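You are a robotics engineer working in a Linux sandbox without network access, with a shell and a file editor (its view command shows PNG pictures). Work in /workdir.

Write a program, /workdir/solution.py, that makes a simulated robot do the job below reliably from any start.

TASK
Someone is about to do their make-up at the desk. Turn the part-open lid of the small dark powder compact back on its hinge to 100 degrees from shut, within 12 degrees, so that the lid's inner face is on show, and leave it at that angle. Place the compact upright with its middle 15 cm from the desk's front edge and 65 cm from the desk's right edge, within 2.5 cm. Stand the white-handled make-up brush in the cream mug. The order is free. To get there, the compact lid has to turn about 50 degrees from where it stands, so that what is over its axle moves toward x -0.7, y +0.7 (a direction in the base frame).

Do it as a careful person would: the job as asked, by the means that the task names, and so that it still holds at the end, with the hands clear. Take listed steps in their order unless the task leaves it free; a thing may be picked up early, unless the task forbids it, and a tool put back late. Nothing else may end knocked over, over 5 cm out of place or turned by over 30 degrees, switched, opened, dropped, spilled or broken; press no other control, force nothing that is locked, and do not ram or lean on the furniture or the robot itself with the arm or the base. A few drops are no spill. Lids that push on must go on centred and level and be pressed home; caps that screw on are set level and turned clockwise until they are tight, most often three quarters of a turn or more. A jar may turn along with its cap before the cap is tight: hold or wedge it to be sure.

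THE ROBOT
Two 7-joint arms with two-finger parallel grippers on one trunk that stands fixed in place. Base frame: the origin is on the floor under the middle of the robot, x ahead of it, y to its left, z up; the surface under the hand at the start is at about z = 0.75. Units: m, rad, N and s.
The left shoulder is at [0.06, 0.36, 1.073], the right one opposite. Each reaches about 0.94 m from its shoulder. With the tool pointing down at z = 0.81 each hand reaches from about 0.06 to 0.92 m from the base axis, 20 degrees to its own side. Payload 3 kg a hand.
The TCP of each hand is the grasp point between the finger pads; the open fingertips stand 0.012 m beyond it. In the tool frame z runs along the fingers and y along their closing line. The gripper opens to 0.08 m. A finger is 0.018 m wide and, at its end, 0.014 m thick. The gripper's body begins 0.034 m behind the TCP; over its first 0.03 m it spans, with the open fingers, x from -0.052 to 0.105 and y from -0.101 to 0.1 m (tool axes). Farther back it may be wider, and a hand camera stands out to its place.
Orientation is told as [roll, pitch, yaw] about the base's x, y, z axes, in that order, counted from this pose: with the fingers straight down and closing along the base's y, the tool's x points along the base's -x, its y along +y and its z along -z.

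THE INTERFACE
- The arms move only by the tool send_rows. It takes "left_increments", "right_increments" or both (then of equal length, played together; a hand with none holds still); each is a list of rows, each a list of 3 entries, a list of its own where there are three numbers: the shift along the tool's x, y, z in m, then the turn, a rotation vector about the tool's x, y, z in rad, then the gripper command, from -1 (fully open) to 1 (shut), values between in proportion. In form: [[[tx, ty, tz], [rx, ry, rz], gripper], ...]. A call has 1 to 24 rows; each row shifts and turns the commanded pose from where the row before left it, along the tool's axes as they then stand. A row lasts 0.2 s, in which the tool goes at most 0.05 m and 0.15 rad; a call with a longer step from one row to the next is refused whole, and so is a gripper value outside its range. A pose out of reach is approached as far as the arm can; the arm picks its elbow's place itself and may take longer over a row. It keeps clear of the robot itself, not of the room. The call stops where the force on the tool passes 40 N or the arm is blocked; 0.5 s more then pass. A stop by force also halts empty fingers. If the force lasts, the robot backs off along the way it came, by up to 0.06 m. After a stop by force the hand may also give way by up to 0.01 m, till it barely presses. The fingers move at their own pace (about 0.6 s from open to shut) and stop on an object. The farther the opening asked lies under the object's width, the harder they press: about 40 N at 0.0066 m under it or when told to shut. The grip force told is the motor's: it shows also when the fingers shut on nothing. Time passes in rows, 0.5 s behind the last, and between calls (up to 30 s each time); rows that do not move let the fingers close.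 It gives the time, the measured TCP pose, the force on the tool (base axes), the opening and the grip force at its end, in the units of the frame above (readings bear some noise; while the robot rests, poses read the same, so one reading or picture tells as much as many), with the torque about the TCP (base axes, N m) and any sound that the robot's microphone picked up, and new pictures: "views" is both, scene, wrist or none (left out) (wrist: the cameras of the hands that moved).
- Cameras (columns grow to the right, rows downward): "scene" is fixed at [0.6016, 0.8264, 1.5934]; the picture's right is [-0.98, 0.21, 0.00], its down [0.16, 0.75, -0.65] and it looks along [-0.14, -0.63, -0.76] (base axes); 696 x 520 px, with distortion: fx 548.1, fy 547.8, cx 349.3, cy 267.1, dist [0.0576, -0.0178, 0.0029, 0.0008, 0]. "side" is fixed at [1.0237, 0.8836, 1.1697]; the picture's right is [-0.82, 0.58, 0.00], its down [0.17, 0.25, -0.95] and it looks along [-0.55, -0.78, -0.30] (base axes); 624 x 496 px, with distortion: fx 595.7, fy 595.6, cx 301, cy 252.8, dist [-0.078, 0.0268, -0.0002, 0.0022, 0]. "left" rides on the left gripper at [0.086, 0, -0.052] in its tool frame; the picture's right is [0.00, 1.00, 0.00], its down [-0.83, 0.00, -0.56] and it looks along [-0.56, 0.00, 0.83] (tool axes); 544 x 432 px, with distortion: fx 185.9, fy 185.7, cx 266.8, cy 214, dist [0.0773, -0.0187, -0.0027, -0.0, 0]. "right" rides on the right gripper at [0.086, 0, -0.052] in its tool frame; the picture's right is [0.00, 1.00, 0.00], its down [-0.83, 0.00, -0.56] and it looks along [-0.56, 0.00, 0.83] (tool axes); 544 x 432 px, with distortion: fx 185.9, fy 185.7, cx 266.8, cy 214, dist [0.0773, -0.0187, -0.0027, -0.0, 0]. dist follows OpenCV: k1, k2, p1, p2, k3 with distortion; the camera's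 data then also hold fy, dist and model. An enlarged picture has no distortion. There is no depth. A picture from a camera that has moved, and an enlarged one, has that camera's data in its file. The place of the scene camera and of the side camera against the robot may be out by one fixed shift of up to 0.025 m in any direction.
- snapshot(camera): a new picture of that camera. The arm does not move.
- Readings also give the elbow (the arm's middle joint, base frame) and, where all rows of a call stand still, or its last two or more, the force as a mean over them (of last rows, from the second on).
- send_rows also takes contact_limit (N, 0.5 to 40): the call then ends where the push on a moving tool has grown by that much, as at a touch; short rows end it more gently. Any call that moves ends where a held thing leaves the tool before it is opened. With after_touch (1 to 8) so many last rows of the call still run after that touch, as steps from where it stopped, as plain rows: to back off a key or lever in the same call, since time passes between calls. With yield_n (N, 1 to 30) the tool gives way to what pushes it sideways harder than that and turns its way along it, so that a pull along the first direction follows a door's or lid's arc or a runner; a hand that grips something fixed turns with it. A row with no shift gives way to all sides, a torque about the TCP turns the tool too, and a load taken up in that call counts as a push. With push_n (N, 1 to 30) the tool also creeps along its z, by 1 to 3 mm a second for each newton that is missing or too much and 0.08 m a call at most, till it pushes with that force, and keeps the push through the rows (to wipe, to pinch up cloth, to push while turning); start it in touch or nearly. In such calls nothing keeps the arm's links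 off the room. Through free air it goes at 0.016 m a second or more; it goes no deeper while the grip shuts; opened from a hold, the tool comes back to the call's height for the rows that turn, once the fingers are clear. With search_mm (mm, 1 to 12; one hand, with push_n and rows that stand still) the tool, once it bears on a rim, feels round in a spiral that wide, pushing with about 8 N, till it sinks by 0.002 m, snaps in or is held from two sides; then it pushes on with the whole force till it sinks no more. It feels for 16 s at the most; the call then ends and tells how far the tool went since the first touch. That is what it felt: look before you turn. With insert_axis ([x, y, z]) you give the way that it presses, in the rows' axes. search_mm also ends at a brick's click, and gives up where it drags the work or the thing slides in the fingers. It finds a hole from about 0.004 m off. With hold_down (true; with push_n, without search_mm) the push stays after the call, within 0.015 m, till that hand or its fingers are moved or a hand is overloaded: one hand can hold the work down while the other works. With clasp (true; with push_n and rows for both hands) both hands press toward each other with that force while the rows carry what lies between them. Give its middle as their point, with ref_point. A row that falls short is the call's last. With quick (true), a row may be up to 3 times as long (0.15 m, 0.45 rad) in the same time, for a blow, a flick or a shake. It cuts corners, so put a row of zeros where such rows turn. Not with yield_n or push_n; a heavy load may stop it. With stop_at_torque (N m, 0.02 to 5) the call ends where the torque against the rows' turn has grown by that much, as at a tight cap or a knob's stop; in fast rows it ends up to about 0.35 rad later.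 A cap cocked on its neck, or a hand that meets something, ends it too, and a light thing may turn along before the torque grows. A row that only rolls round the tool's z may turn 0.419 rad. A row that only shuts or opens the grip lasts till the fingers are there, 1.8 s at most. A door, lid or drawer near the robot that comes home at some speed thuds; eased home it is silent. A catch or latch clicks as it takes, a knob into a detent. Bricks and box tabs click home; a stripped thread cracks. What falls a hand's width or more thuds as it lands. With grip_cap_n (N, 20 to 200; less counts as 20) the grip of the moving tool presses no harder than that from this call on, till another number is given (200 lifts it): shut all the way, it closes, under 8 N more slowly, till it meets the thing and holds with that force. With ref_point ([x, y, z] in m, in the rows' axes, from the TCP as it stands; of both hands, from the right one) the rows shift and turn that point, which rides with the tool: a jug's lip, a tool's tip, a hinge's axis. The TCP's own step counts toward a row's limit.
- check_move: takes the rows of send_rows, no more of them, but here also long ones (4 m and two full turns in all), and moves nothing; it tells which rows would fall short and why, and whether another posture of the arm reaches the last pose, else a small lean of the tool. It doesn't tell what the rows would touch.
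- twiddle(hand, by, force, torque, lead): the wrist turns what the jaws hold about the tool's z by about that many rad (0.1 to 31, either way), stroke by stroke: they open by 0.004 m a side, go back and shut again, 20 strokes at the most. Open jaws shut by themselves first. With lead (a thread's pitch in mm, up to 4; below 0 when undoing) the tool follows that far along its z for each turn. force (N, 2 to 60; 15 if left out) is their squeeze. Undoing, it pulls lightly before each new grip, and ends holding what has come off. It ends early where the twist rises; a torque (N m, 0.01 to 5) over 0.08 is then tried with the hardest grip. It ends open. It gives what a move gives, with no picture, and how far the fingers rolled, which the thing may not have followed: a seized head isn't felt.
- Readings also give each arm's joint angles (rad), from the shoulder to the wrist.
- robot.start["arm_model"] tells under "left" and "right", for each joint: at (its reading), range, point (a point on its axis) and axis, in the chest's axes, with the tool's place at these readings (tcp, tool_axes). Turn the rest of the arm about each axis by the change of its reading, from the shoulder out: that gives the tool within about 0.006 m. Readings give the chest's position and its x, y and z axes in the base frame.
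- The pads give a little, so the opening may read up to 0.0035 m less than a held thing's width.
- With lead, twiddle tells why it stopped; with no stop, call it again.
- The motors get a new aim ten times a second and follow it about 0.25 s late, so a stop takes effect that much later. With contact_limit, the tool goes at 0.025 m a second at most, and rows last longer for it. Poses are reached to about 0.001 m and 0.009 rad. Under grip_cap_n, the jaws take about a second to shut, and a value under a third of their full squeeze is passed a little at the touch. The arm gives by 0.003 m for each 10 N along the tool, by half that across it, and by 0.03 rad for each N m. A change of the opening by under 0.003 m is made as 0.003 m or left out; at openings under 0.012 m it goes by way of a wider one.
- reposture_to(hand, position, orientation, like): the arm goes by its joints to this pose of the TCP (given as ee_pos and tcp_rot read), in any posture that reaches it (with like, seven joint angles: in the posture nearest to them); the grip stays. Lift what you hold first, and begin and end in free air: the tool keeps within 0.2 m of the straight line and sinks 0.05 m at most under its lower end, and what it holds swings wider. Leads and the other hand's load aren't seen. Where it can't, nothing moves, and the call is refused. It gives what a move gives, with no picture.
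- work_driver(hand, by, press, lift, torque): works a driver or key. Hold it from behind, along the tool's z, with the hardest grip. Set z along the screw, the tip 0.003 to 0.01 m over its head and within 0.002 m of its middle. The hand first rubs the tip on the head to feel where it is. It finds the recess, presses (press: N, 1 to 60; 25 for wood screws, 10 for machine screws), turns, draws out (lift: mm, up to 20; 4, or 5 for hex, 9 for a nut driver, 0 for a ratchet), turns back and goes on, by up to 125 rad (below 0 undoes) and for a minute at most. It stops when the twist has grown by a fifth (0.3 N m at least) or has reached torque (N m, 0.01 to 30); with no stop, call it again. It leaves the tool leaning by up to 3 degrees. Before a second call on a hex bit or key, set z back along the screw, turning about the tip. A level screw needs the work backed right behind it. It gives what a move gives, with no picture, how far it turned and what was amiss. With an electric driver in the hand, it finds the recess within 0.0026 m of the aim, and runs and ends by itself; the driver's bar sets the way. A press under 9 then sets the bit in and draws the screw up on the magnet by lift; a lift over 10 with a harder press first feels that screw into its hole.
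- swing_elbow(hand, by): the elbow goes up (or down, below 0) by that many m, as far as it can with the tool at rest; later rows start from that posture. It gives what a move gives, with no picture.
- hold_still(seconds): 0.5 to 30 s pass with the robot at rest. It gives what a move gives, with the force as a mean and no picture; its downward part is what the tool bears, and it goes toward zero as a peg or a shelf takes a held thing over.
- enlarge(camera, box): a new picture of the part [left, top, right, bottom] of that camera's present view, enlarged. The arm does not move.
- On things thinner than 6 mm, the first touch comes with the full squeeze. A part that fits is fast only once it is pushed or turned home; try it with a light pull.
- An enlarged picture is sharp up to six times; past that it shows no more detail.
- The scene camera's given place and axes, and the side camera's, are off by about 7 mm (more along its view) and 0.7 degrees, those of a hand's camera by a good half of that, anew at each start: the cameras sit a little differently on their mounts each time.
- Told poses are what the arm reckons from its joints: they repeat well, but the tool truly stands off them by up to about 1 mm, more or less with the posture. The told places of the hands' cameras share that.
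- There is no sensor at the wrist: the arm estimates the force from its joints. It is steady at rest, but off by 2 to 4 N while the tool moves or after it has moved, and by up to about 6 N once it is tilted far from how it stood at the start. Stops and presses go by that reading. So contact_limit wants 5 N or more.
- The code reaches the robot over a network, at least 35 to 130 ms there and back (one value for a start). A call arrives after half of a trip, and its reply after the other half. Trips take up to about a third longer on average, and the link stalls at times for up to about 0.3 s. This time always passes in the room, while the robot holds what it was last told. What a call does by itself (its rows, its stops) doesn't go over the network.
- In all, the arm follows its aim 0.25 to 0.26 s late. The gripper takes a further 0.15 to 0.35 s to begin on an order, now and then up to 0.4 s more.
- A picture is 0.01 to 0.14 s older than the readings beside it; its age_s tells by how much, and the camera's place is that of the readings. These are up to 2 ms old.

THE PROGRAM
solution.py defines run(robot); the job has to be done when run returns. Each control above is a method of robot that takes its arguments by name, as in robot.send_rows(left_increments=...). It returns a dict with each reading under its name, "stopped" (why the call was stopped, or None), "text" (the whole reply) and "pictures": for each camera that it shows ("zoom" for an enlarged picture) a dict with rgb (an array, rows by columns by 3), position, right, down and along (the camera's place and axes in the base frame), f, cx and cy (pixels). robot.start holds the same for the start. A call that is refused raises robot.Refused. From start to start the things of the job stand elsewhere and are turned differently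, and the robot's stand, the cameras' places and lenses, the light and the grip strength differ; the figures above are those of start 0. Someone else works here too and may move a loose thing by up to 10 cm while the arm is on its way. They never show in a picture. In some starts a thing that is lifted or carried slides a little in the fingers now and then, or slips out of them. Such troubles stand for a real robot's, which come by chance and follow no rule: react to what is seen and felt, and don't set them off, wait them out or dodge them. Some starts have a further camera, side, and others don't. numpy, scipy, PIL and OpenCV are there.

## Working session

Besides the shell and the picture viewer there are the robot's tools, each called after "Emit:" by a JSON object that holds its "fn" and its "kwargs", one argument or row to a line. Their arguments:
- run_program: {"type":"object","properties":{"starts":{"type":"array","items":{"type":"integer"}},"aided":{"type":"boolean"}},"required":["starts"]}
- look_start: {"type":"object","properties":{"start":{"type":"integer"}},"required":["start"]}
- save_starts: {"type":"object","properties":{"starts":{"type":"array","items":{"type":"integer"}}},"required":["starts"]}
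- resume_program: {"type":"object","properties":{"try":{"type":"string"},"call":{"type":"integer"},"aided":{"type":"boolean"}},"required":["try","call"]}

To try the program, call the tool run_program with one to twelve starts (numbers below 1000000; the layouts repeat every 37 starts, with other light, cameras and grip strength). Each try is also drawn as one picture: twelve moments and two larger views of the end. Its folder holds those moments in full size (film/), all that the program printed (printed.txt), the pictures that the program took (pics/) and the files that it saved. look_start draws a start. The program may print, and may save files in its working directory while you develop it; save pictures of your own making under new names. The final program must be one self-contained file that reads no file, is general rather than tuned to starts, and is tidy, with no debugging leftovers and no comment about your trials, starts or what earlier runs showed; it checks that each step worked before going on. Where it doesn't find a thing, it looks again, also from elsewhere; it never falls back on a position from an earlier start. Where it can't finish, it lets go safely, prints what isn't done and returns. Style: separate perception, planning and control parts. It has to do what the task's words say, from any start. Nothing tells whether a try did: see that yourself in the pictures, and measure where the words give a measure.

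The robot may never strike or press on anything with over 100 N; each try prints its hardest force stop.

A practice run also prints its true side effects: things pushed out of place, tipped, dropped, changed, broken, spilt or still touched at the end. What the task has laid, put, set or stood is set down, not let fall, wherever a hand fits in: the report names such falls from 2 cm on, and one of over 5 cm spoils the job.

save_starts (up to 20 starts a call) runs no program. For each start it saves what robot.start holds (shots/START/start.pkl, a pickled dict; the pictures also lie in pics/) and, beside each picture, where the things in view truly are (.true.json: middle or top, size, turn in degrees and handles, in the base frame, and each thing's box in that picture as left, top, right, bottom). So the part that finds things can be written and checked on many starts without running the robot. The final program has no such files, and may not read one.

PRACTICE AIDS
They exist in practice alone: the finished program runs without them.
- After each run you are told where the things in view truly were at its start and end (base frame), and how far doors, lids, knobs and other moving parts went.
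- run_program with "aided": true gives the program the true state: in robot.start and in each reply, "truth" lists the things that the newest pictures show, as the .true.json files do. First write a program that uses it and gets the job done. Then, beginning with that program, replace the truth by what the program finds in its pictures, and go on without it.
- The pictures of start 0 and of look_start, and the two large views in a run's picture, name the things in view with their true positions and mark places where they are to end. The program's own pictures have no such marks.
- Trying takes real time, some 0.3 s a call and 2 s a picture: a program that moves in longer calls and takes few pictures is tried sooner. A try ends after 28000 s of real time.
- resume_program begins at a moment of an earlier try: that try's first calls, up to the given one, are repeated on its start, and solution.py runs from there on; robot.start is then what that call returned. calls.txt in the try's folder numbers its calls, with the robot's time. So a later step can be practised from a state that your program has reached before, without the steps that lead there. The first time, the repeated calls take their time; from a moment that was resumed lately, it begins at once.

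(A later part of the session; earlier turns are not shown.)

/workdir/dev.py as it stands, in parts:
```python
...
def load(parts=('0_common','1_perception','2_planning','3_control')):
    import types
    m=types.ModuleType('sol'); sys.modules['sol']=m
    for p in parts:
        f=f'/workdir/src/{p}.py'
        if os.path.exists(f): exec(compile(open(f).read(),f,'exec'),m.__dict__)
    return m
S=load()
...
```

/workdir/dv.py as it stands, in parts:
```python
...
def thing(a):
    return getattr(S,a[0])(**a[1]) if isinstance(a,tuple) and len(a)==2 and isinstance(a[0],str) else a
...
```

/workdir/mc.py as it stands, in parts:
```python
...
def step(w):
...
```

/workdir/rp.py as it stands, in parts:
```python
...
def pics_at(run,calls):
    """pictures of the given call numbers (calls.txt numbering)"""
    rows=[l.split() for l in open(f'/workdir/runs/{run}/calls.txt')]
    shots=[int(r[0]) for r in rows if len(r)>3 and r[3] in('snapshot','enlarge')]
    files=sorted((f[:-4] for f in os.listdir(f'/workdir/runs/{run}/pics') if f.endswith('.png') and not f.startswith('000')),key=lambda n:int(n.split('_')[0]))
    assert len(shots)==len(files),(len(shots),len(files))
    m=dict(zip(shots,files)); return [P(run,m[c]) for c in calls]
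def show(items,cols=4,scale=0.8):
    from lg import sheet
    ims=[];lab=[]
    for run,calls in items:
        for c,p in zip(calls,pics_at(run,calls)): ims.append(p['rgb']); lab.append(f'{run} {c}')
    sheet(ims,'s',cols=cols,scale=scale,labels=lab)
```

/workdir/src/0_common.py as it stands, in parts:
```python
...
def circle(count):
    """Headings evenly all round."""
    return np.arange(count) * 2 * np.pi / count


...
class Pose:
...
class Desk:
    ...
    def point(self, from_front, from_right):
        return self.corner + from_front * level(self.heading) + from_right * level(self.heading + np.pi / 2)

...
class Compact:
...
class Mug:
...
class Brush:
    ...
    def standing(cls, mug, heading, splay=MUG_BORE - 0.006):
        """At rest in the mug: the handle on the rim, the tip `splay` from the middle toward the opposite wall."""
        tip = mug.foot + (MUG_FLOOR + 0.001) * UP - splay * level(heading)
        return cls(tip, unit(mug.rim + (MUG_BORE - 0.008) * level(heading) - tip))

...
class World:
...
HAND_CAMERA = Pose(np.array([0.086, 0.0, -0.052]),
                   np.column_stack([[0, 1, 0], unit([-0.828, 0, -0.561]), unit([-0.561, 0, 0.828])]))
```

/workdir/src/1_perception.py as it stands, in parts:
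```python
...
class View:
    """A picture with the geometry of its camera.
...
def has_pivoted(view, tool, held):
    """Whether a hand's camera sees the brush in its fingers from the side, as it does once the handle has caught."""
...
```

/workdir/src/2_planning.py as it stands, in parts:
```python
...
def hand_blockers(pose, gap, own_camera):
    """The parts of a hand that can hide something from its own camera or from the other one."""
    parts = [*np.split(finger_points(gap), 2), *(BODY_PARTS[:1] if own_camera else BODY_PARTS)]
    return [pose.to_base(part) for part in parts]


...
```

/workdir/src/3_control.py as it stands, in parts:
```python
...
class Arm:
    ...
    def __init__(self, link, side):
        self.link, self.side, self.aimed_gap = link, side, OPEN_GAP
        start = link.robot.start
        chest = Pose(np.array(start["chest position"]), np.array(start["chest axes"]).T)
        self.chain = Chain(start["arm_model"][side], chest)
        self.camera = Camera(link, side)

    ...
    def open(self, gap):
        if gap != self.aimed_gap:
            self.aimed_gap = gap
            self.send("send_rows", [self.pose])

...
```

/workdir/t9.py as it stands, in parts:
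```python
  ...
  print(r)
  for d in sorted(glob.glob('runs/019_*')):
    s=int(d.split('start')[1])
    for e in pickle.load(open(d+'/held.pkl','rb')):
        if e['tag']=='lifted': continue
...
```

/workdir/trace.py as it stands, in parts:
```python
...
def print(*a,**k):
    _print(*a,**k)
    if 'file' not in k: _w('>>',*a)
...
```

View /workdir/v/s.png

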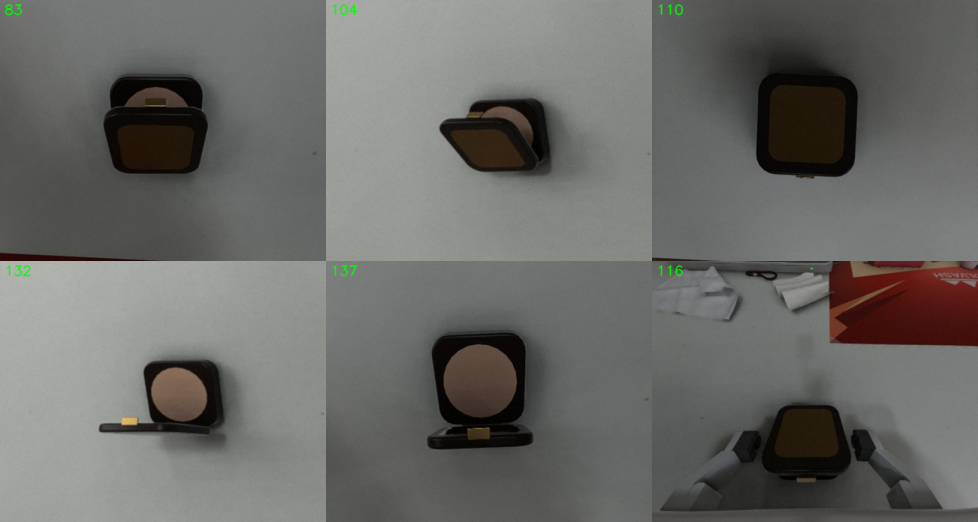

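Emit:
{"fn": "run_program", "kwargs": {
  "starts": [112,113,114,115,116,117,118,119,120,121,122,123]
}}

```text
start 112: the program ran to its end; ended at 161 s after 108 calls; force stops 0; side effects: none; picture: runs/023_start112/film.png
truly, at the start (base frame, m): compact lid middle [0.73, -0.128, 0.791], turned to 49.9 degrees (shut 0.0, open 115.0); powder compact middle [0.721, -0.117, 0.757], turned -141.0 degrees; desk front top [0.62, -0.07, 0.75], turned -90.0 degrees; makeup brush middle [0.552, 0.183, 0.766], turned 123.0 degrees; mug middle [0.589, 0.337, 0.797], turned 174.0 degrees; bedside cabinet middle [1.148, -0.868, 0.25], turned -90.0 degrees
truly, at the end (base frame, m): compact lid middle [0.667, -0.083, 0.794], turned to 100.2 degrees (shut 0.0, open 115.0); powder compact middle [0.641, -0.053, 0.757], turned -140.0 degrees; desk front top [0.62, -0.07, 0.75], turned -90.0 degrees; makeup brush middle [0.62, 0.336, 0.833], turned 24.0 degrees; mug middle [0.589, 0.337, 0.797], turned 174.0 degrees; bedside cabinet middle [1.148, -0.868, 0.25], turned -90.0 degrees; pocket tissue pack middle [0.868, 0.352, 0.761], turned 10.0 degrees; left desk drawer middle [0.69, 0.296, 0.649], slid to 0.0 (shut 0.0, open 0.35); right desk drawer middle [0.69, -0.353, 0.649], slid to 0.0 (shut 0.0, open 0.35); tissue middle [0.908, 0.18, 0.754], its own corners [[0.86, 0.279, 0.75], [0.829, 0.093, 0.754], [0.888, 0.162, 0.761], [0.997, 0.254, 0.751]], 85% lying open
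truly, parts that move: compact lid turns from 0 (shut) to 115 (open) degrees: 49.9 at the start, 49.8 to 100.4 on the way, 100.2 at the end; left desk drawer slides from 0 (shut) to 350 (open) mm: 0 at the start, 0 to 0 on the way, 0 at the end; right desk drawer slides from 0 (shut) to 350 (open) mm: 0 at the start, 0 to 0 on the way, 0 at the end; sprayer button slides from 0 (shut) to 4 (open) mm: -0 at the start, -0 to -0 on the way, -0 at the end
stand_brush: done
turn_lid: done
carry_compact: done
The job is done.

start 113: the program ran to its end; ended at 148 s after 104 calls; force stops 0; side effects: none; picture: runs/023_start113/film.png
truly, at the start (base frame, m): compact lid middle [0.629, -0.129, 0.791], turned to 49.9 degrees (shut 0.0, open 115.0); powder compact middle [0.615, -0.131, 0.757], turned -82.0 degrees; desk front top [0.57, -0.07, 0.75], turned -90.0 degrees; makeup brush middle [0.489, 0.117, 0.766], turned 57.0 degrees; mug middle [0.667, 0.241, 0.797], turned -93.0 degrees; bedside cabinet middle [1.098, -0.868, 0.25], turned -90.0 degrees; pocket tissue pack middle [0.818, 0.352, 0.761], turned 10.0 degrees; tissue middle [0.858, 0.179, 0.754], its own corners [[0.81, 0.279, 0.75], [0.779, 0.093, 0.754], [0.838, 0.162, 0.761], [0.947, 0.254, 0.751]], 85% lying open
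truly, at the end (base frame, m): compact lid middle [0.628, -0.046, 0.795], turned to 99.3 degrees (shut 0.0, open 115.0); powder compact middle [0.588, -0.051, 0.757], turned -82.0 degrees; desk front top [0.57, -0.07, 0.75], turned -90.0 degrees; makeup brush middle [0.68, 0.264, 0.834], turned 24.0 degrees; mug middle [0.667, 0.241, 0.797], turned -93.0 degrees; bedside cabinet middle [1.098, -0.868, 0.25], turned -90.0 degrees; pocket tissue pack middle [0.818, 0.352, 0.761], turned 10.0 degrees; left desk drawer middle [0.64, 0.296, 0.649], slid to 0.0 (shut 0.0, open 0.35); right desk drawer middle [0.64, -0.353, 0.649], slid to 0.0 (shut 0.0, open 0.35); tissue middle [0.858, 0.179, 0.754], its own corners [[0.81, 0.279, 0.75], [0.779, 0.093, 0.754], [0.838, 0.162, 0.761], [0.947, 0.254, 0.751]], 85% lying open
truly, parts that move: compact lid turns from 0 (shut) to 115 (open) degrees: 49.9 at the start, 49.8 to 99.3 on the way, 99.3 at the end; right desk drawer slides from 0 (shut) to 350 (open) mm: 0 at the start, 0 to 0 on the way, 0 at the end; hand soap pump slides from 0 (shut) to 13 (open) mm: -0 at the start, -0 to -0 on the way, -0 at the end; left desk drawer slides from 0 (shut) to 350 (open) mm: 0 at the start, 0 to 0 on the way, 0 at the end; sprayer button slides from 0 (shut) to 4 (open) mm: -0 at the start, -0 to -0 on the way, -0 at the end
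stand_brush: done
turn_lid: done
carry_compact: done
The job is done.

start 114: the program ran to its end; ended at 158 s after 107 calls; force stops 0; side effects: none; picture: runs/023_start114/film.png
truly, at the start (base frame, m): compact lid middle [0.723, -0.258, 0.791], turned to 49.9 degrees (shut 0.0, open 115.0); powder compact middle [0.717, -0.245, 0.757], turned -156.0 degrees; desk front top [0.62, -0.02, 0.75], turned -90.0 degrees; makeup brush middle [0.661, 0.26, 0.766], turned 51.0 degrees; mug middle [0.609, 0.442, 0.797], turned 73.0 degrees; bedside cabinet middle [1.148, -0.818, 0.25], turned -90.0 degrees; tissue middle [0.908, 0.229, 0.754], its own corners [[0.86, 0.329, 0.75], [0.829, 0.143, 0.754], [0.888, 0.212, 0.761], [0.997, 0.304, 0.751]], 85% lying open
truly, at the end (base frame, m): compact lid middle [0.654, -0.042, 0.794], turned to 104.3 degrees (shut 0.0, open 115.0); powder compact middle [0.637, -0.003, 0.757], turned -156.0 degrees; desk front top [0.62, -0.02, 0.75], turned -90.0 degrees; makeup brush middle [0.612, 0.434, 0.834], turned 46.0 degrees; mug middle [0.609, 0.442, 0.797], turned 73.0 degrees; bedside cabinet middle [1.148, -0.818, 0.25], turned -90.0 degrees; pocket tissue pack middle [0.868, 0.402, 0.761], turned 10.0 degrees; right desk drawer middle [0.69, -0.303, 0.649], slid to 0.0 (shut 0.0, open 0.35); tissue middle [0.908, 0.229, 0.754], its own corners [[0.86, 0.329, 0.75], [0.829, 0.143, 0.754], [0.888, 0.212, 0.761], [0.997, 0.304, 0.751]], 85% lying open; left desk drawer middle [0.69, 0.346, 0.649], slid to 0.0 (shut 0.0, open 0.35)
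truly, parts that move: compact lid turns from 0 (shut) to 115 (open) degrees: 49.9 at the start, 49.9 to 104.3 on the way, 104.3 at the end; left desk drawer slides from 0 (shut) to 350 (open) mm: 0 at the start, 0 to 0 on the way, 0 at the end; right desk drawer slides from 0 (shut) to 350 (open) mm: 0 at the start, 0 to 0 on the way, 0 at the end; sprayer button slides from 0 (shut) to 4 (open) mm: -0 at the start, -0 to -0 on the way, -0 at the end
stand_brush: done
turn_lid: done
carry_compact: done
The job is done.

start 115: the program ran to its end; ended at 162 s after 105 calls; force stops 0; side effects: none; picture: runs/023_start115/film.png
truly, at the start (base frame, m): compact lid middle [0.665, -0.242, 0.791], turned to 49.9 degrees (shut 0.0, open 115.0); powder compact middle [0.67, -0.229, 0.757], turned 161.0 degrees; desk front top [0.62, -0.12, 0.75], turned -90.0 degrees; makeup brush middle [0.649, 0.016, 0.766], turned -10.0 degrees; mug middle [0.607, 0.338, 0.797], turned 143.0 degrees; bedside cabinet middle [1.148, -0.918, 0.25], turned -90.0 degrees; tissue middle [0.908, 0.13, 0.754], its own corners [[0.86, 0.229, 0.75], [0.829, 0.043, 0.754], [0.888, 0.112, 0.761], [0.997, 0.204, 0.751]], 85% lying open; pocket tissue pack middle [0.868, 0.302, 0.761], turned 10.0 degrees
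truly, at the end (base frame, m): compact lid middle [0.624, -0.134, 0.794], turned to 101.4 degrees (shut 0.0, open 115.0); powder compact middle [0.638, -0.095, 0.757], turned 161.0 degrees; desk front top [0.62, -0.12, 0.75], turned -90.0 degrees; makeup brush middle [0.634, 0.329, 0.833], turned 16.0 degrees; mug middle [0.607, 0.338, 0.797], turned 143.0 degrees; bedside cabinet middle [1.148, -0.918, 0.25], turned -90.0 degrees; pocket tissue pack middle [0.868, 0.302, 0.761], turned 10.0 degrees; sponge middle [0.58, 0.59, 0.766]
truly, parts that move: compact lid turns from 0 (shut) to 115 (open) degrees: 49.9 at the start, 49.8 to 101.4 on the way, 101.4 at the end; left desk drawer slides from 0 (shut) to 350 (open) mm: 0 at the start, 0 to 0 on the way, 0 at the end; right desk drawer slides from 0 (shut) to 350 (open) mm: 0 at the start, 0 to 0 on the way, 0 at the end
stand_brush: done
turn_lid: done
carry_compact: done
The job is done.

start 116: the program ran to its end; ended at 192 s after 144 calls; force stops 0; side effects: none; picture: runs/023_start116/film.png
truly, at the start (base frame, m): compact lid middle [0.776, -0.179, 0.791], turned to 49.9 degrees (shut 0.0, open 115.0); powder compact middle [0.789, -0.173, 0.757], turned 116.0 degrees; desk front top [0.67, -0.02, 0.75], turned -90.0 degrees; makeup brush middle [0.661, 0.286, 0.766], turned 80.0 degrees; mug middle [0.582, 0.132, 0.797], turned 178.0 degrees; bedside cabinet middle [1.198, -0.818, 0.25], turned -90.0 degrees
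truly, at the end (base frame, m): compact lid middle [0.653, -0.023, 0.794], turned to 99.8 degrees (shut 0.0, open 115.0); powder compact middle [0.689, -0.005, 0.757], turned 117.0 degrees; desk front top [0.67, -0.02, 0.75], turned -90.0 degrees; makeup brush middle [0.602, 0.143, 0.834], turned 86.0 degrees; mug middle [0.582, 0.132, 0.797], turned 178.0 degrees; sponge middle [0.63, 0.69, 0.766]; travel pot lid middle [0.88, 0.65, 0.783], turned -90.0 degrees; pocket tissue pack middle [0.918, 0.402, 0.761], turned 10.0 degrees; travel pot middle [0.88, 0.65, 0.768], turned -90.0 degrees; left desk drawer middle [0.74, 0.346, 0.649], slid to 0.0 (shut 0.0, open 0.35); travel pot lid middle [0.9, 0.72, 0.783], turned -90.0 degrees
truly, parts that move: compact lid turns from 0 (shut) to 115 (open) degrees: 49.9 at the start, 49.7 to 99.8 on the way, 99.8 at the end; right desk drawer slides from 0 (shut) to 350 (open) mm: 0 at the start, 0 to 0 on the way, 0 at the end; left desk drawer slides from 0 (shut) to 350 (open) mm: 0 at the start, 0 to 0 on the way, 0 at the end; sprayer button slides from 0 (shut) to 4 (open) mm: -0 at the start, -0 to -0 on the way, -0 at the end; hand soap pump slides from 0 (shut) to 13 (open) mm: -0 at the start, -0 to -0 on the way, -0 at the end
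stand_brush: done
turn_lid: done
carry_compact: there is no grasp on the compact
draw_compact: done
The job is done.

start 117: the program ran to its end; ended at 133 s after 85 calls; force stops 0; side effects: none; picture: runs/023_start117/film.png
truly, at the start (base frame, m): compact lid middle [0.758, 0.007, 0.791], turned to 49.9 degrees (shut 0.0, open 115.0); powder compact middle [0.75, -0.004, 0.757], turned -35.0 degrees; desk front top [0.67, -0.07, 0.75], turned -90.0 degrees; makeup brush middle [0.593, 0.15, 0.766], turned 121.0 degrees; mug middle [0.743, 0.258, 0.797], turned 90.0 degrees; bedside cabinet middle [1.198, -0.868, 0.25], turned -90.0 degrees
truly, at the end (base frame, m): compact lid middle [0.848, -0.008, 0.791], turned to 49.9 degrees (shut 0.0, open 115.0); powder compact middle [0.845, -0.021, 0.757], turned -13.0 degrees; desk front top [0.67, -0.07, 0.75], turned -90.0 degrees; makeup brush middle [0.755, 0.24, 0.834], turned 1.0 degrees; mug middle [0.743, 0.258, 0.797], turned 90.0 degrees; bedside cabinet middle [1.198, -0.868, 0.25], turned -90.0 degrees; pocket tissue pack middle [0.918, 0.352, 0.761], turned 10.0 degrees; right desk drawer middle [0.74, -0.353, 0.649], slid to 0.0 (shut 0.0, open 0.35); left desk drawer middle [0.74, 0.296, 0.649], slid to 0.0 (shut 0.0, open 0.35); tissue middle [0.958, 0.179, 0.754], its own corners [[0.91, 0.279, 0.75], [0.879, 0.093, 0.754], [0.938, 0.162, 0.761], [1.047, 0.254, 0.751]], 85% lying open
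truly, parts that move: compact lid turns from 0 (shut) to 115 (open) degrees: 49.9 at the start, 49.9 to 49.9 on the way, 49.9 at the end; right desk drawer slides from 0 (shut) to 350 (open) mm: 0 at the start, 0 to 0 on the way, 0 at the end; left desk drawer slides from 0 (shut) to 350 (open) mm: 0 at the start, 0 to 0 on the way, 0 at the end; laptop lid turns from 0 (shut) to 135 (open) degrees: -0 at the start, -0 to -0 on the way, -0 at the end
stand_brush: done
turn_lid: the compact is not where it was
turn_lid: there is no grasp on the compact
draw_compact: there is no grasp on the compact
Not done: the lid stands at 50 degrees; the compact is 16.0 cm from its place

start 118: the program ran to its end; ended at 257 s after 159 calls; force stops 0; side effects: none; picture: runs/023_start118/film.png
truly, at the start (base frame, m): compact lid middle [0.715, -0.05, 0.791], turned to 49.9 degrees (shut 0.0, open 115.0); powder compact middle [0.727, -0.043, 0.757], turned 120.0 degrees; desk front top [0.62, -0.02, 0.75], turned -90.0 degrees; makeup brush middle [0.605, 0.236, 0.766], turned -101.0 degrees; mug middle [0.73, 0.357, 0.797], turned -26.0 degrees; bedside cabinet middle [1.148, -0.818, 0.25], turned -90.0 degrees
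truly, at the end (base frame, m): compact lid middle [0.601, -0.018, 0.794], turned to 100.5 degrees (shut 0.0, open 115.0); powder compact middle [0.637, 0.001, 0.757], turned 118.0 degrees; desk front top [0.62, -0.02, 0.75], turned -90.0 degrees; makeup brush middle [0.726, 0.37, 0.834], turned 26.0 degrees; mug middle [0.73, 0.357, 0.797], turned -26.0 degrees; bedside cabinet middle [1.148, -0.818, 0.25], turned -90.0 degrees; pocket tissue pack middle [0.868, 0.402, 0.761], turned 10.0 degrees; right desk drawer middle [0.69, -0.303, 0.649], slid to 0.0 (shut 0.0, open 0.35); tissue middle [0.908, 0.229, 0.754], its own corners [[0.86, 0.329, 0.75], [0.829, 0.143, 0.754], [0.888, 0.212, 0.761], [0.997, 0.304, 0.751]], 85% lying open; left desk drawer middle [0.69, 0.346, 0.649], slid to 0.0 (shut 0.0, open 0.35)
truly, parts that move: compact lid turns from 0 (shut) to 115 (open) degrees: 49.9 at the start, 49.7 to 100.5 on the way, 100.5 at the end; right desk drawer slides from 0 (shut) to 350 (open) mm: 0 at the start, 0 to 0 on the way, 0 at the end; left desk drawer slides from 0 (shut) to 350 (open) mm: 0 at the start, 0 to 0 on the way, 0 at the end
stand_brush: the brush met something over the mug's floor
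stand_brush: done
turn_lid: done
carry_compact: there is no grasp on the compact
draw_compact: done
The job is done.

start 119: the program ran to its end; ended at 156 s after 106 calls; force stops 0; side effects: none; picture: runs/023_start119/film.png
truly, at the start (base frame, m): compact lid middle [0.696, -0.125, 0.791], turned to 49.9 degrees (shut 0.0, open 115.0); powder compact middle [0.683, -0.119, 0.757], turned -115.0 degrees; desk front top [0.62, -0.07, 0.75], turned -90.0 degrees; makeup brush middle [0.701, 0.133, 0.766], turned -48.0 degrees; mug middle [0.524, 0.218, 0.797], turned -95.0 degrees
truly, at the end (base frame, m): compact lid middle [0.674, -0.069, 0.795], turned to 99.1 degrees (shut 0.0, open 115.0); powder compact middle [0.638, -0.052, 0.757], turned -116.0 degrees; desk front top [0.62, -0.07, 0.75], turned -90.0 degrees; makeup brush middle [0.535, 0.244, 0.834], turned 22.0 degrees; mug middle [0.524, 0.218, 0.797], turned -95.0 degrees; bedside cabinet middle [1.148, -0.868, 0.25], turned -90.0 degrees; pocket tissue pack middle [0.868, 0.352, 0.761], turned 10.0 degrees; left desk drawer middle [0.69, 0.296, 0.649], slid to 0.0 (shut 0.0, open 0.35); right desk drawer middle [0.69, -0.353, 0.649], slid to 0.0 (shut 0.0, open 0.35); tissue middle [0.908, 0.179, 0.754], its own corners [[0.86, 0.279, 0.75], [0.829, 0.093, 0.754], [0.888, 0.162, 0.761], [0.997, 0.254, 0.751]], 85% lying open
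truly, parts that move: compact lid turns from 0 (shut) to 115 (open) degrees: 49.9 at the start, 49.7 to 99.1 on the way, 99.1 at the end; right desk drawer slides from 0 (shut) to 350 (open) mm: 0 at the start, 0 to 0 on the way, 0 at the end; left desk drawer slides from 0 (shut) to 350 (open) mm: 0 at the start, 0 to 0 on the way, 0 at the end; laptop lid turns from 0 (shut) to 135 (open) degrees: -0 at the start, -0 to -0 on the way, -0 at the end; sprayer button slides from 0 (shut) to 4 (open) mm: -0 at the start, -0 to -0 on the way, -0 at the end
stand_brush: done
turn_lid: done
carry_compact: done
The job is done.

start 120: the program ran to its end; ended at 218 s after 132 calls; force stops 0; side effects: none; picture: runs/023_start120/film.png
truly, at the start (base frame, m): compact lid middle [0.641, -0.095, 0.791], turned to 49.9 degrees (shut 0.0, open 115.0); powder compact middle [0.655, -0.095, 0.757], turned 89.0 degrees; desk front top [0.57, -0.07, 0.75], turned -90.0 degrees; makeup brush middle [0.5, 0.075, 0.766], turned -123.0 degrees; mug middle [0.509, 0.245, 0.797], turned -172.0 degrees; bedside cabinet middle [1.098, -0.868, 0.25], turned -90.0 degrees; pocket tissue pack middle [0.818, 0.352, 0.761], turned 10.0 degrees; tissue middle [0.858, 0.179, 0.754], its own corners [[0.81, 0.279, 0.75], [0.779, 0.093, 0.754], [0.838, 0.162, 0.761], [0.947, 0.254, 0.751]], 85% lying open; left desk drawer middle [0.64, 0.296, 0.649], slid to 0.0 (shut 0.0, open 0.35)
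truly, at the end (base frame, m): compact lid middle [0.554, -0.029, 0.794], turned to 100.0 degrees (shut 0.0, open 115.0); powder compact middle [0.587, -0.052, 0.757], turned 54.0 degrees; desk front top [0.57, -0.07, 0.75], turned -90.0 degrees; makeup brush middle [0.54, 0.251, 0.834], turned 4.0 degrees; mug middle [0.509, 0.245, 0.797], turned -172.0 degrees; bedside cabinet middle [1.098, -0.868, 0.25], turned -90.0 degrees; pocket tissue pack middle [0.818, 0.352, 0.761], turned 10.0 degrees; right desk drawer middle [0.64, -0.353, 0.649], slid to 0.0 (shut 0.0, open 0.35); left desk drawer middle [0.64, 0.296, 0.649], slid to 0.0 (shut 0.0, open 0.35); tissue middle [0.858, 0.179, 0.754], its own corners [[0.81, 0.279, 0.75], [0.779, 0.093, 0.754], [0.838, 0.162, 0.761], [0.947, 0.254, 0.751]], 85% lying open
truly, parts that move: compact lid turns from 0 (shut) to 115 (open) degrees: 49.9 at the start, 49.7 to 100.2 on the way, 100 at the end; left desk drawer slides from 0 (shut) to 350 (open) mm: 0 at the start, 0 to 0 on the way, 0 at the end; right desk drawer slides from 0 (shut) to 350 (open) mm: 0 at the start, 0 to 0 on the way, 0 at the end; hand soap pump slides from 0 (shut) to 13 (open) mm: -0 at the start, -0 to -0 on the way, -0 at the end
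stand_brush: done
turn_lid: done
carry_compact: the compact is not where it was
carry_compact: done
The job is done.

start 121: the program ran to its end; ended at 196 s after 131 calls; force stops 0; side effects: none; picture: runs/023_start121/film.png
truly, at the start (base frame, m): compact lid middle [0.683, -0.219, 0.791], turned to 49.9 degrees (shut 0.0, open 115.0); powder compact middle [0.682, -0.233, 0.757], turned -6.0 degrees; desk front top [0.57, -0.12, 0.75], turned -90.0 degrees; makeup brush middle [0.468, 0.073, 0.766], turned 83.0 degrees; mug middle [0.651, 0.336, 0.797], turned 7.0 degrees; pocket tissue pack middle [0.818, 0.302, 0.761], turned 10.0 degrees; tissue middle [0.858, 0.13, 0.754], its own corners [[0.81, 0.229, 0.75], [0.779, 0.043, 0.754], [0.838, 0.112, 0.761], [0.947, 0.204, 0.751]], 85% lying open
truly, at the end (base frame, m): compact lid middle [0.594, -0.053, 0.795], turned to 99.3 degrees (shut 0.0, open 115.0); powder compact middle [0.589, -0.093, 0.757], turned -6.0 degrees; desk front top [0.57, -0.12, 0.75], turned -90.0 degrees; makeup brush middle [0.643, 0.341, 0.834], turned 24.0 degrees; mug middle [0.651, 0.336, 0.797], turned 7.0 degrees; bedside cabinet middle [1.098, -0.918, 0.25], turned -90.0 degrees; pocket tissue pack middle [0.818, 0.302, 0.761], turned 10.0 degrees; left desk drawer middle [0.64, 0.246, 0.649], slid to 0.0 (shut 0.0, open 0.35); sponge middle [0.53, 0.59, 0.766]
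truly, parts that move: compact lid turns from 0 (shut) to 115 (open) degrees: 49.9 at the start, 49.4 to 99.3 on the way, 99.3 at the end; left desk drawer slides from 0 (shut) to 350 (open) mm: 0 at the start, 0 to 0 on the way, 0 at the end; right desk drawer slides from 0 (shut) to 350 (open) mm: 0 at the start, 0 to 0 on the way, 0 at the end; laptop lid turns from 0 (shut) to 135 (open) degrees: -0 at the start, -0 to -0 on the way, -0 at the end
stand_brush: done
turn_lid: the compact is not where it was
turn_lid: done
carry_compact: done
The job is done.

start 122: the program ran to its end; ended at 163 s after 110 calls; force stops 0; side effects: none; picture: runs/023_start122/film.png
truly, at the start (base frame, m): compact lid middle [0.656, -0.313, 0.791], turned to 49.9 degrees (shut 0.0, open 115.0); powder compact middle [0.668, -0.32, 0.757], turned 61.0 degrees; desk front top [0.62, -0.12, 0.75], turned -90.0 degrees; makeup brush middle [0.572, 0.021, 0.766], turned 23.0 degrees; mug middle [0.738, 0.322, 0.797], turned 28.0 degrees; bedside cabinet middle [1.148, -0.918, 0.25], turned -90.0 degrees; right desk drawer middle [0.69, -0.403, 0.649], slid to 0.0 (shut 0.0, open 0.35)
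truly, at the end (base frame, m): compact lid middle [0.605, -0.081, 0.795], turned to 99.4 degrees (shut 0.0, open 115.0); powder compact middle [0.64, -0.101, 0.757], turned 61.0 degrees; desk front top [0.62, -0.12, 0.75], turned -90.0 degrees; makeup brush middle [0.735, 0.315, 0.834], turned 13.0 degrees; mug middle [0.738, 0.322, 0.797], turned 28.0 degrees; bedside cabinet middle [1.148, -0.918, 0.25], turned -90.0 degrees; pocket tissue pack middle [0.868, 0.302, 0.761], turned 10.0 degrees; left desk drawer middle [0.69, 0.246, 0.649], slid to 0.0 (shut 0.0, open 0.35); right desk drawer middle [0.69, -0.403, 0.649], slid to 0.0 (shut 0.0, open 0.35); sponge middle [0.58, 0.59, 0.766]
truly, parts that move: compact lid turns from 0 (shut) to 115 (open) degrees: 49.9 at the start, 49.8 to 99.4 on the way, 99.4 at the end; right desk drawer slides from 0 (shut) to 350 (open) mm: 0 at the start, 0 to 0 on the way, 0 at the end; left desk drawer slides from 0 (shut) to 350 (open) mm: 0 at the start, 0 to 0 on the way, 0 at the end; sprayer button slides from 0 (shut) to 4 (open) mm: -0 at the start, -0 to -0 on the way, -0 at the end
stand_brush: done
turn_lid: done
carry_compact: done
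The job is done.

start 123: the program ran to its end; ended at 168 s after 112 calls; force stops 0; side effects: none; picture: runs/023_start123/film.png
truly, at the start (base frame, m): compact lid middle [0.748, -0.087, 0.791], turned to 49.9 degrees (shut 0.0, open 115.0); powder compact middle [0.762, -0.09, 0.757], turned 77.0 degrees; desk front top [0.67, -0.12, 0.75], turned -90.0 degrees; makeup brush middle [0.637, 0.041, 0.766], turned -174.0 degrees; mug middle [0.722, 0.193, 0.797], turned 72.0 degrees
truly, at the end (base frame, m): compact lid middle [0.651, -0.092, 0.795], turned to 99.5 degrees (shut 0.0, open 115.0); powder compact middle [0.69, -0.101, 0.757], turned 76.0 degrees; desk front top [0.67, -0.12, 0.75], turned -90.0 degrees; makeup brush middle [0.729, 0.173, 0.834], turned -5.0 degrees; mug middle [0.722, 0.193, 0.797], turned 73.0 degrees; bedside cabinet middle [1.198, -0.918, 0.25], turned -90.0 degrees; pocket tissue pack middle [0.918, 0.302, 0.761], turned 10.0 degrees; left desk drawer middle [0.74, 0.246, 0.649], slid to 0.0 (shut 0.0, open 0.35); right desk drawer middle [0.74, -0.403, 0.649], slid to 0.0 (shut 0.0, open 0.35); sponge middle [0.63, 0.59, 0.766]
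truly, parts that move: compact lid turns from 0 (shut) to 115 (open) degrees: 49.9 at the start, 49.7 to 99.5 on the way, 99.5 at the end; right desk drawer slides from 0 (shut) to 350 (open) mm: 0 at the start, 0 to 0 on the way, 0 at the end; left desk drawer slides from 0 (shut) to 350 (open) mm: 0 at the start, 0 to 0 on the way, 0 at the end; laptop lid turns from 0 (shut) to 135 (open) degrees: -0 at the start, -0 to -0 on the way, -0 at the end
stand_brush: done
turn_lid: done
carry_compact: there is no grasp on the compact
draw_compact: done
The job is done.
```

```bash
cd /workdir && cat mc.py; sed -n 26,46p runs/023_start118/calls.txt | awk '{printf "%s:%s:%s ", $1,$2,$4}'; cat > t8.py <<'EOF'
from rp import *
rows=[l.split() for l in open('runs/023_start118/calls.txt')]
c=[int(r[0]) for r in rows if len(r)>3 and r[3] in('snapshot','enlarge') and 26<int(r[0])<46]
show([('023_start118',c)],cols=3,scale=0.7)
EOF
python3 t8.py
```

```text
from dev import *
from dataclasses import replace
import collections
d,T=shot(0); ch=chains_of(d)
def free(w):
    return (S.room(replace(w,compact=None,desk=None),S.compact_points(w.compact))>0.02 and
            (w.brush.stands or S.room(replace(w,brush=None,desk=None),S.brush_points(w.brush))>0.015 and w.desk.from_front(w.brush.at(np.array([0,0.173]))).min()>0.0)
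            and 0.03<w.desk.from_front(w.mug.foot)<0.3 and 0.04<w.desk.from_front(w.compact.foot)<0.3)
def layout(r):
    while True:
        k=S.Desk(np.array([r.choice([.44,.49,.54]),r.choice([-.75,-.7,-.65]),.75]),0.)
        c=k.point(r.uniform(.16,.25),r.uniform(.38,.74)); m=k.point(r.uniform(.03,.25),r.uniform(.78,1.13)); b=k.point(r.uniform(.02,.25),r.uniform(.56,.94))
        w=S.World(k,S.Compact(c[0],c[1],r.uniform(-3.14,3.14),S.LID_START),S.Mug(m[0],m[1],r.uniform(-3.14,3.14)),S.Brush.lying(b[0],b[1],r.uniform(-3.14,3.14)))
        if free(w) and np.linalg.norm(m-k.goal)>0.15 and np.linalg.norm(m-c)>0.22 and np.linalg.norm(m-b)>0.135 and np.linalg.norm(c-b)>0.11: return w
def shove(r,w,name):
    for _ in range(100):
        v=r.uniform(.04,.1)*S.level(r.uniform(0,6.28)); a=r.uniform(-.9,.9); t=getattr(w,name)
        if name=='compact': n=replace(w,compact=replace(t,x=t.x+v[0],y=t.y+v[1],heading=t.heading+a))
        elif name=='mug': n=replace(w,mug=replace(t,x=t.x+v[0],y=t.y+v[1],handle=t.handle+a))
        else: n=replace(w,brush=S.Brush.lying(*(t.middle+v)[:2],t.heading+a))
        if free(n): return n
    return w
def first(planner,w,name):
    p=next(iter(planner(w,ch)),None)
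    if p and S.plan_look(w,ch,p.side,getattr(w,name).middle,p.poses[1].axes[:,0]): return p
def step(w):
    if not w.brush.stands:
        p=first(S.plan_brush_pick,w,'brush')
        if p:
            h=S.as_held(p.poses[1],w.brush); i=S.plan_insertion(w,ch,p.side,h)[0]; a=i.poses[1].axes@h.axis
            return 'stand',replace(w,brush=S.Brush.standing(w.mug,np.arctan2(a[1],a[0])))
        p=first(S.plan_brush_shift,w,'brush')
        if p:
            h=S.as_held(p.poses[1],w.brush); l=S.plan_brush_lay(w,ch,p.side,h)
            if l:
                P=l[0].poses[1]; a=P.axes@h.axis; return 'shift',replace(w,brush=S.Brush.lying(*P.to_base(h.middle)[:2],np.arctan2(a[1],a[0])))
    c=w.compact; ok=abs(c.lid-S.LID_GOAL)<.01
    if not ok and first(S.plan_lid,w,'compact'): return 'lid',replace(w,compact=replace(c,lid=S.LID_GOAL))
    if np.linalg.norm(c.foot-w.desk.goal)>0.01:
        for n,pl in [('carry',S.plan_carry)]*int(ok)+[('draw',S.plan_draw)]:
            p=first(pl,w,'compact')
            if p:
                R=p.poses[4].axes@p.poses[1].axes.T; g=w.desk.goal
                if p.poses[2].point[2]-p.poses[1].point[2]>0.1: n+='HIGH'
                if p.gap!=S.OPEN_GAP: n+='PINCH'
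                return n,replace(w,compact=replace(c,x=g[0],y=g[1],heading=c.heading+np.arctan2(R[1,0],R[0,0])))
    return None,w
def sim(seed):
    r=np.random.default_rng(seed); w=layout(r); log=[]
    who=r.choice(['none','compact','compact2','mug','brush'])
    if who in('compact','mug','brush'): w=shove(r,w,str(who))
    for _ in range(8):
        n,w=step(w)
        if n is None: break
        log.append(n)
        if n=='lid' and who=='compact2': w=shove(r,w,'compact')
    done=w.brush.stands and abs(w.compact.lid-S.LID_GOAL)<.01 and np.linalg.norm(w.compact.foot-w.desk.goal)<.011
    return done,str(who),log,w
if __name__=='__main__':
    C=collections.Counter()
    for seed in range(int(sys.argv[1]),int(sys.argv[2])):
        done,who,log,w=sim(seed); C[done,' '.join(log)]+=1
        if not done:
            k=w.desk; f=lambda p:(round(float(k.from_front(p)),2),round(float(k.from_right(p)),2))
            print(seed,who,log,'front',k.corner[0],'compact',f(w.compact.foot),round(np.degrees(S.wrap(w.compact.heading))),'mug',f(w.mug.foot),round(np.degrees(S.wrap(w.mug.handle))),'brush',f(w.brush.middle),round(np.degrees(w.brush.heading)),flush=True)
    for k,v in C.most_common(): print(v,k)
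26:36.9:check_move 27:42.4:send_rows 28:47.9:send_rows 29:48.1:check_move 30:50.0:send_rows 31:50.1:enlarge 32:56.0:send_rows 33:57.2:hold_still 34:57.3:enlarge 35:57.6:snapshot 36:60.3:send_rows 37:61.6:check_move 38:66.1:send_rows 39:67.7:send_rows 40:69.1:send_rows 41:70.3:send_rows 42:71.4:hold_still 43:73.0:send_rows 44:73.4:check_move 45:78.9:send_rows 46:79.7:send_rows 
```

View /workdir/v/s.png

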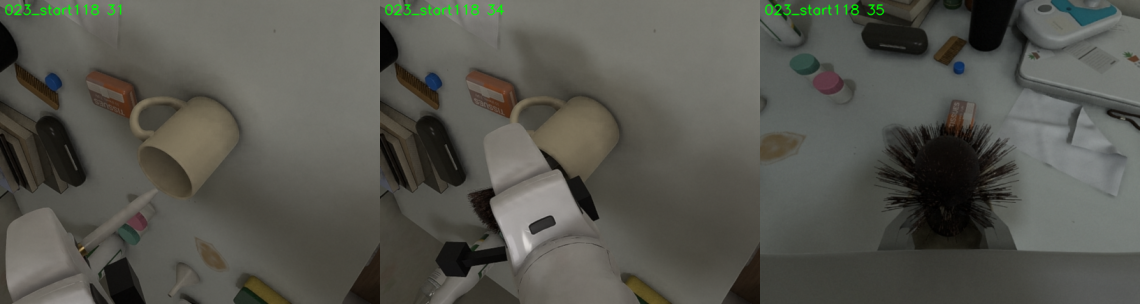

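```bash
cd /workdir && cat > t8.py <<'EOF'
from rp import *
_s=S.search
def s(*a):
    f=_s(*a); ax=f.thing.axis@tool.axes; piv=np.degrees(np.arctan2(np.cross(held.axis,ax)[1],held.axis@ax))
    print(f'match {f.match:.2f} pivot {piv:.0f} slide {1000*(np.linalg.norm(f.thing.tip-tool.point)-np.linalg.norm(held.tip)):.0f}',end=' '); return f
S.search=s
E=[(d,e) for d in sorted(glob.glob('runs/019_*')) for e in pickle.load(open(d+'/held.pkl','rb')) if e['tag']=='down']
for d,e in E:
    tool=S.Pose(*e['pose']); held=S.Brush(*e['held']); v=S.View(e['pic'],e['shift'],S.hand_blockers(tool,e['gap'],True))
    print(S.has_pivoted(v,tool,held),d[9:],e['truth']['makeup brush'].get('tilt'))
def tool_of(p):
    ax=np.column_stack([p[k] for k in('right','down','along')])@S.HAND_CAMERA.axes.T
    return S.Pose(np.array(p['position'])-ax@S.HAND_CAMERA.point,ax)
for d in sorted(glob.glob('runs/02[023]_*')):
    run=d[5:]; rows=[l.split() for l in open(d+'/calls.txt')]; rows=[r for r in rows if len(r)>3 and r[0].isdigit()]
    cs=[int(b[0]) for z,a,b in zip(rows,rows[1:],rows[2:]) if z[3] in('hold_still','send_rows') and a[3]=='enlarge' and b[3]=='snapshot' and rows[rows.index(b)+1][3]=='send_rows' and z[3]!='check_move' and float(b[1])<135]
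    try: ps=pics_at(run,cs)
    except AssertionError: continue
    for c,p in zip(cs,ps):
        tool=tool_of(p)
        if 0.85<tool.point[2]<0.88: print(S.has_pivoted(S.View(p,(0,0,0),S.hand_blockers(tool,0.018,True)),tool,held),run,c)
EOF
python3 t8.py 2>&1 | sort -r | head -14
cat > mc2.py <<'EOF'
# where can a displaced compact be handled?  (far desk, all headings)
from mc import *
def stuck(front,depth,y,heading,lid):
    k=S.Desk(np.array([front,-0.7,.75]),0.)
    w=S.World(k,S.Compact(front+depth,y,heading,lid),S.Mug(front+0.15,0.4,0.),None); w=replace(w,brush=S.Brush.standing(w.mug,0.))
    log=[]
    for _ in range(3):
        n,w=step(w)
        if n is None: break
        log.append(n)
    return not(abs(w.compact.lid-S.LID_GOAL)<.01 and np.linalg.norm(w.compact.foot-w.desk.goal)<.011)
if __name__=='__main__':
  lid=np.radians(float(sys.argv[1]))
  for front,depth in ((.54,.27),(.54,.305),(.54,.335),(.49,.335),(.44,.335)):
    print(front,depth,' '.join(f'y{y}:'+''.join('X' if stuck(front,depth,y,h,lid) else '.' for h in S.circle(12)) for y in (0.03,-0.1,-0.3)),flush=True)
EOF
(python3 mc2.py 50 > m50.txt & python3 mc2.py 100 > m100.txt; wait); cat m50.txt m100.txt
```

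```text
match 0.69 pivot -37 slide -2 True start5 11
match 0.66 pivot -36 slide 2 True start2 14
match 0.64 pivot -37 slide 0 True 020_start9 33
match 0.60 pivot -27 slide 0 True 020_start27 34
match 0.54 pivot -63 slide 1 True 020_start5 34
match 0.47 pivot -28 slide 1 True 023_start118 35
match 0.43 pivot -55 slide -0 True start9 12
match 0.37 pivot -62 slide 0 True 020_start2 37
match 0.37 pivot -31 slide 3 True 023_start119 37
match 0.33 pivot -29 slide -2 False 023_start112 35
match 0.28 pivot -83 slide -1 False 020_start4 69
match 0.25 pivot -89 slide 0 False 023_start113 34
match 0.25 pivot -25 slide 4 False 023_start115 36
match 0.24 pivot -33 slide 2 False 022_start103 33
0.54 0.27 y0.03:............ y-0.1:............ y-0.3:............
0.54 0.305 y0.03:.XXX....XX.. y-0.1:...XX....XX. y-0.3:............
0.54 0.335 y0.03:XXXXX..XXXXX y-0.1:..XXX....XXX y-0.3:...X.....X..
0.49 0.335 y0.03:..XX.....X.. y-0.1:....X.....X. y-0.3:............
0.44 0.335 y0.03:............ y-0.1:............ y-0.3:............
0.54 0.27 y0.03:............ y-0.1:............ y-0.3:............
0.54 0.305 y0.03:............ y-0.1:............ y-0.3:............
0.54 0.335 y0.03:..XXX.XXX... y-0.1:....XX...X.. y-0.3:............
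0.49 0.335 y0.03:............ y-0.1:............ y-0.3:............
0.44 0.335 y0.03:............ y-0.1:............ y-0.3:............
```

```bash
cd /workdir && ls && diff solution.py good_v1.py && wc -l src/* && cat build.sh && cat mc2.py
```

```text
__pycache__
aid.py
build.sh
data.py
dev.py
dv.py
e1.py
e2.py
e3.py
e4.py
e5.py
e6.py
ed.py
fault.py
fault2.py
fault3.py
good_v1.py
kit.py
lg.py
m100.txt
m50.txt
mc.py
mc2.py
mg.py
mk.sh
mont.py
nt.sh
o2.txt
pics
rp.py
runs
shots
solution.py
src
start0
t1.py
t2.py
t3.py
t4.py
t5.py
t6.py
t7.py
t8.py
t9.py
tabul.py
tcal.py
tp.py
tplan.py
trace.py
v
  222 src/0_common.py
  442 src/1_perception.py
  442 src/2_planning.py
  530 src/3_control.py
 1636 total
#!/bin/bash
cd /workdir; cat src/0_common.py src/1_perception.py src/2_planning.py src/3_control.py "$@" > solution.py; python3 -m py_compile solution.py
# where can a displaced compact be handled?  (far desk, all headings)
from mc import *
def stuck(front,depth,y,heading,lid):
    k=S.Desk(np.array([front,-0.7,.75]),0.)
    w=S.World(k,S.Compact(front+depth,y,heading,lid),S.Mug(front+0.15,0.4,0.),None); w=replace(w,brush=S.Brush.standing(w.mug,0.))
    log=[]
    for _ in range(3):
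        n,w=step(w)
        if n is None: break
        log.append(n)
    return not(abs(w.compact.lid-S.LID_GOAL)<.01 and np.linalg.norm(w.compact.foot-w.desk.goal)<.011)
if __name__=='__main__':
  lid=np.radians(float(sys.argv[1]))
  for front,depth in ((.54,.27),(.54,.305),(.54,.335),(.49,.335),(.44,.335)):
    print(front,depth,' '.join(f'y{y}:'+''.join('X' if stuck(front,depth,y,h,lid) else '.' for h in S.circle(12)) for y in (0.03,-0.1,-0.3)),flush=True)
```

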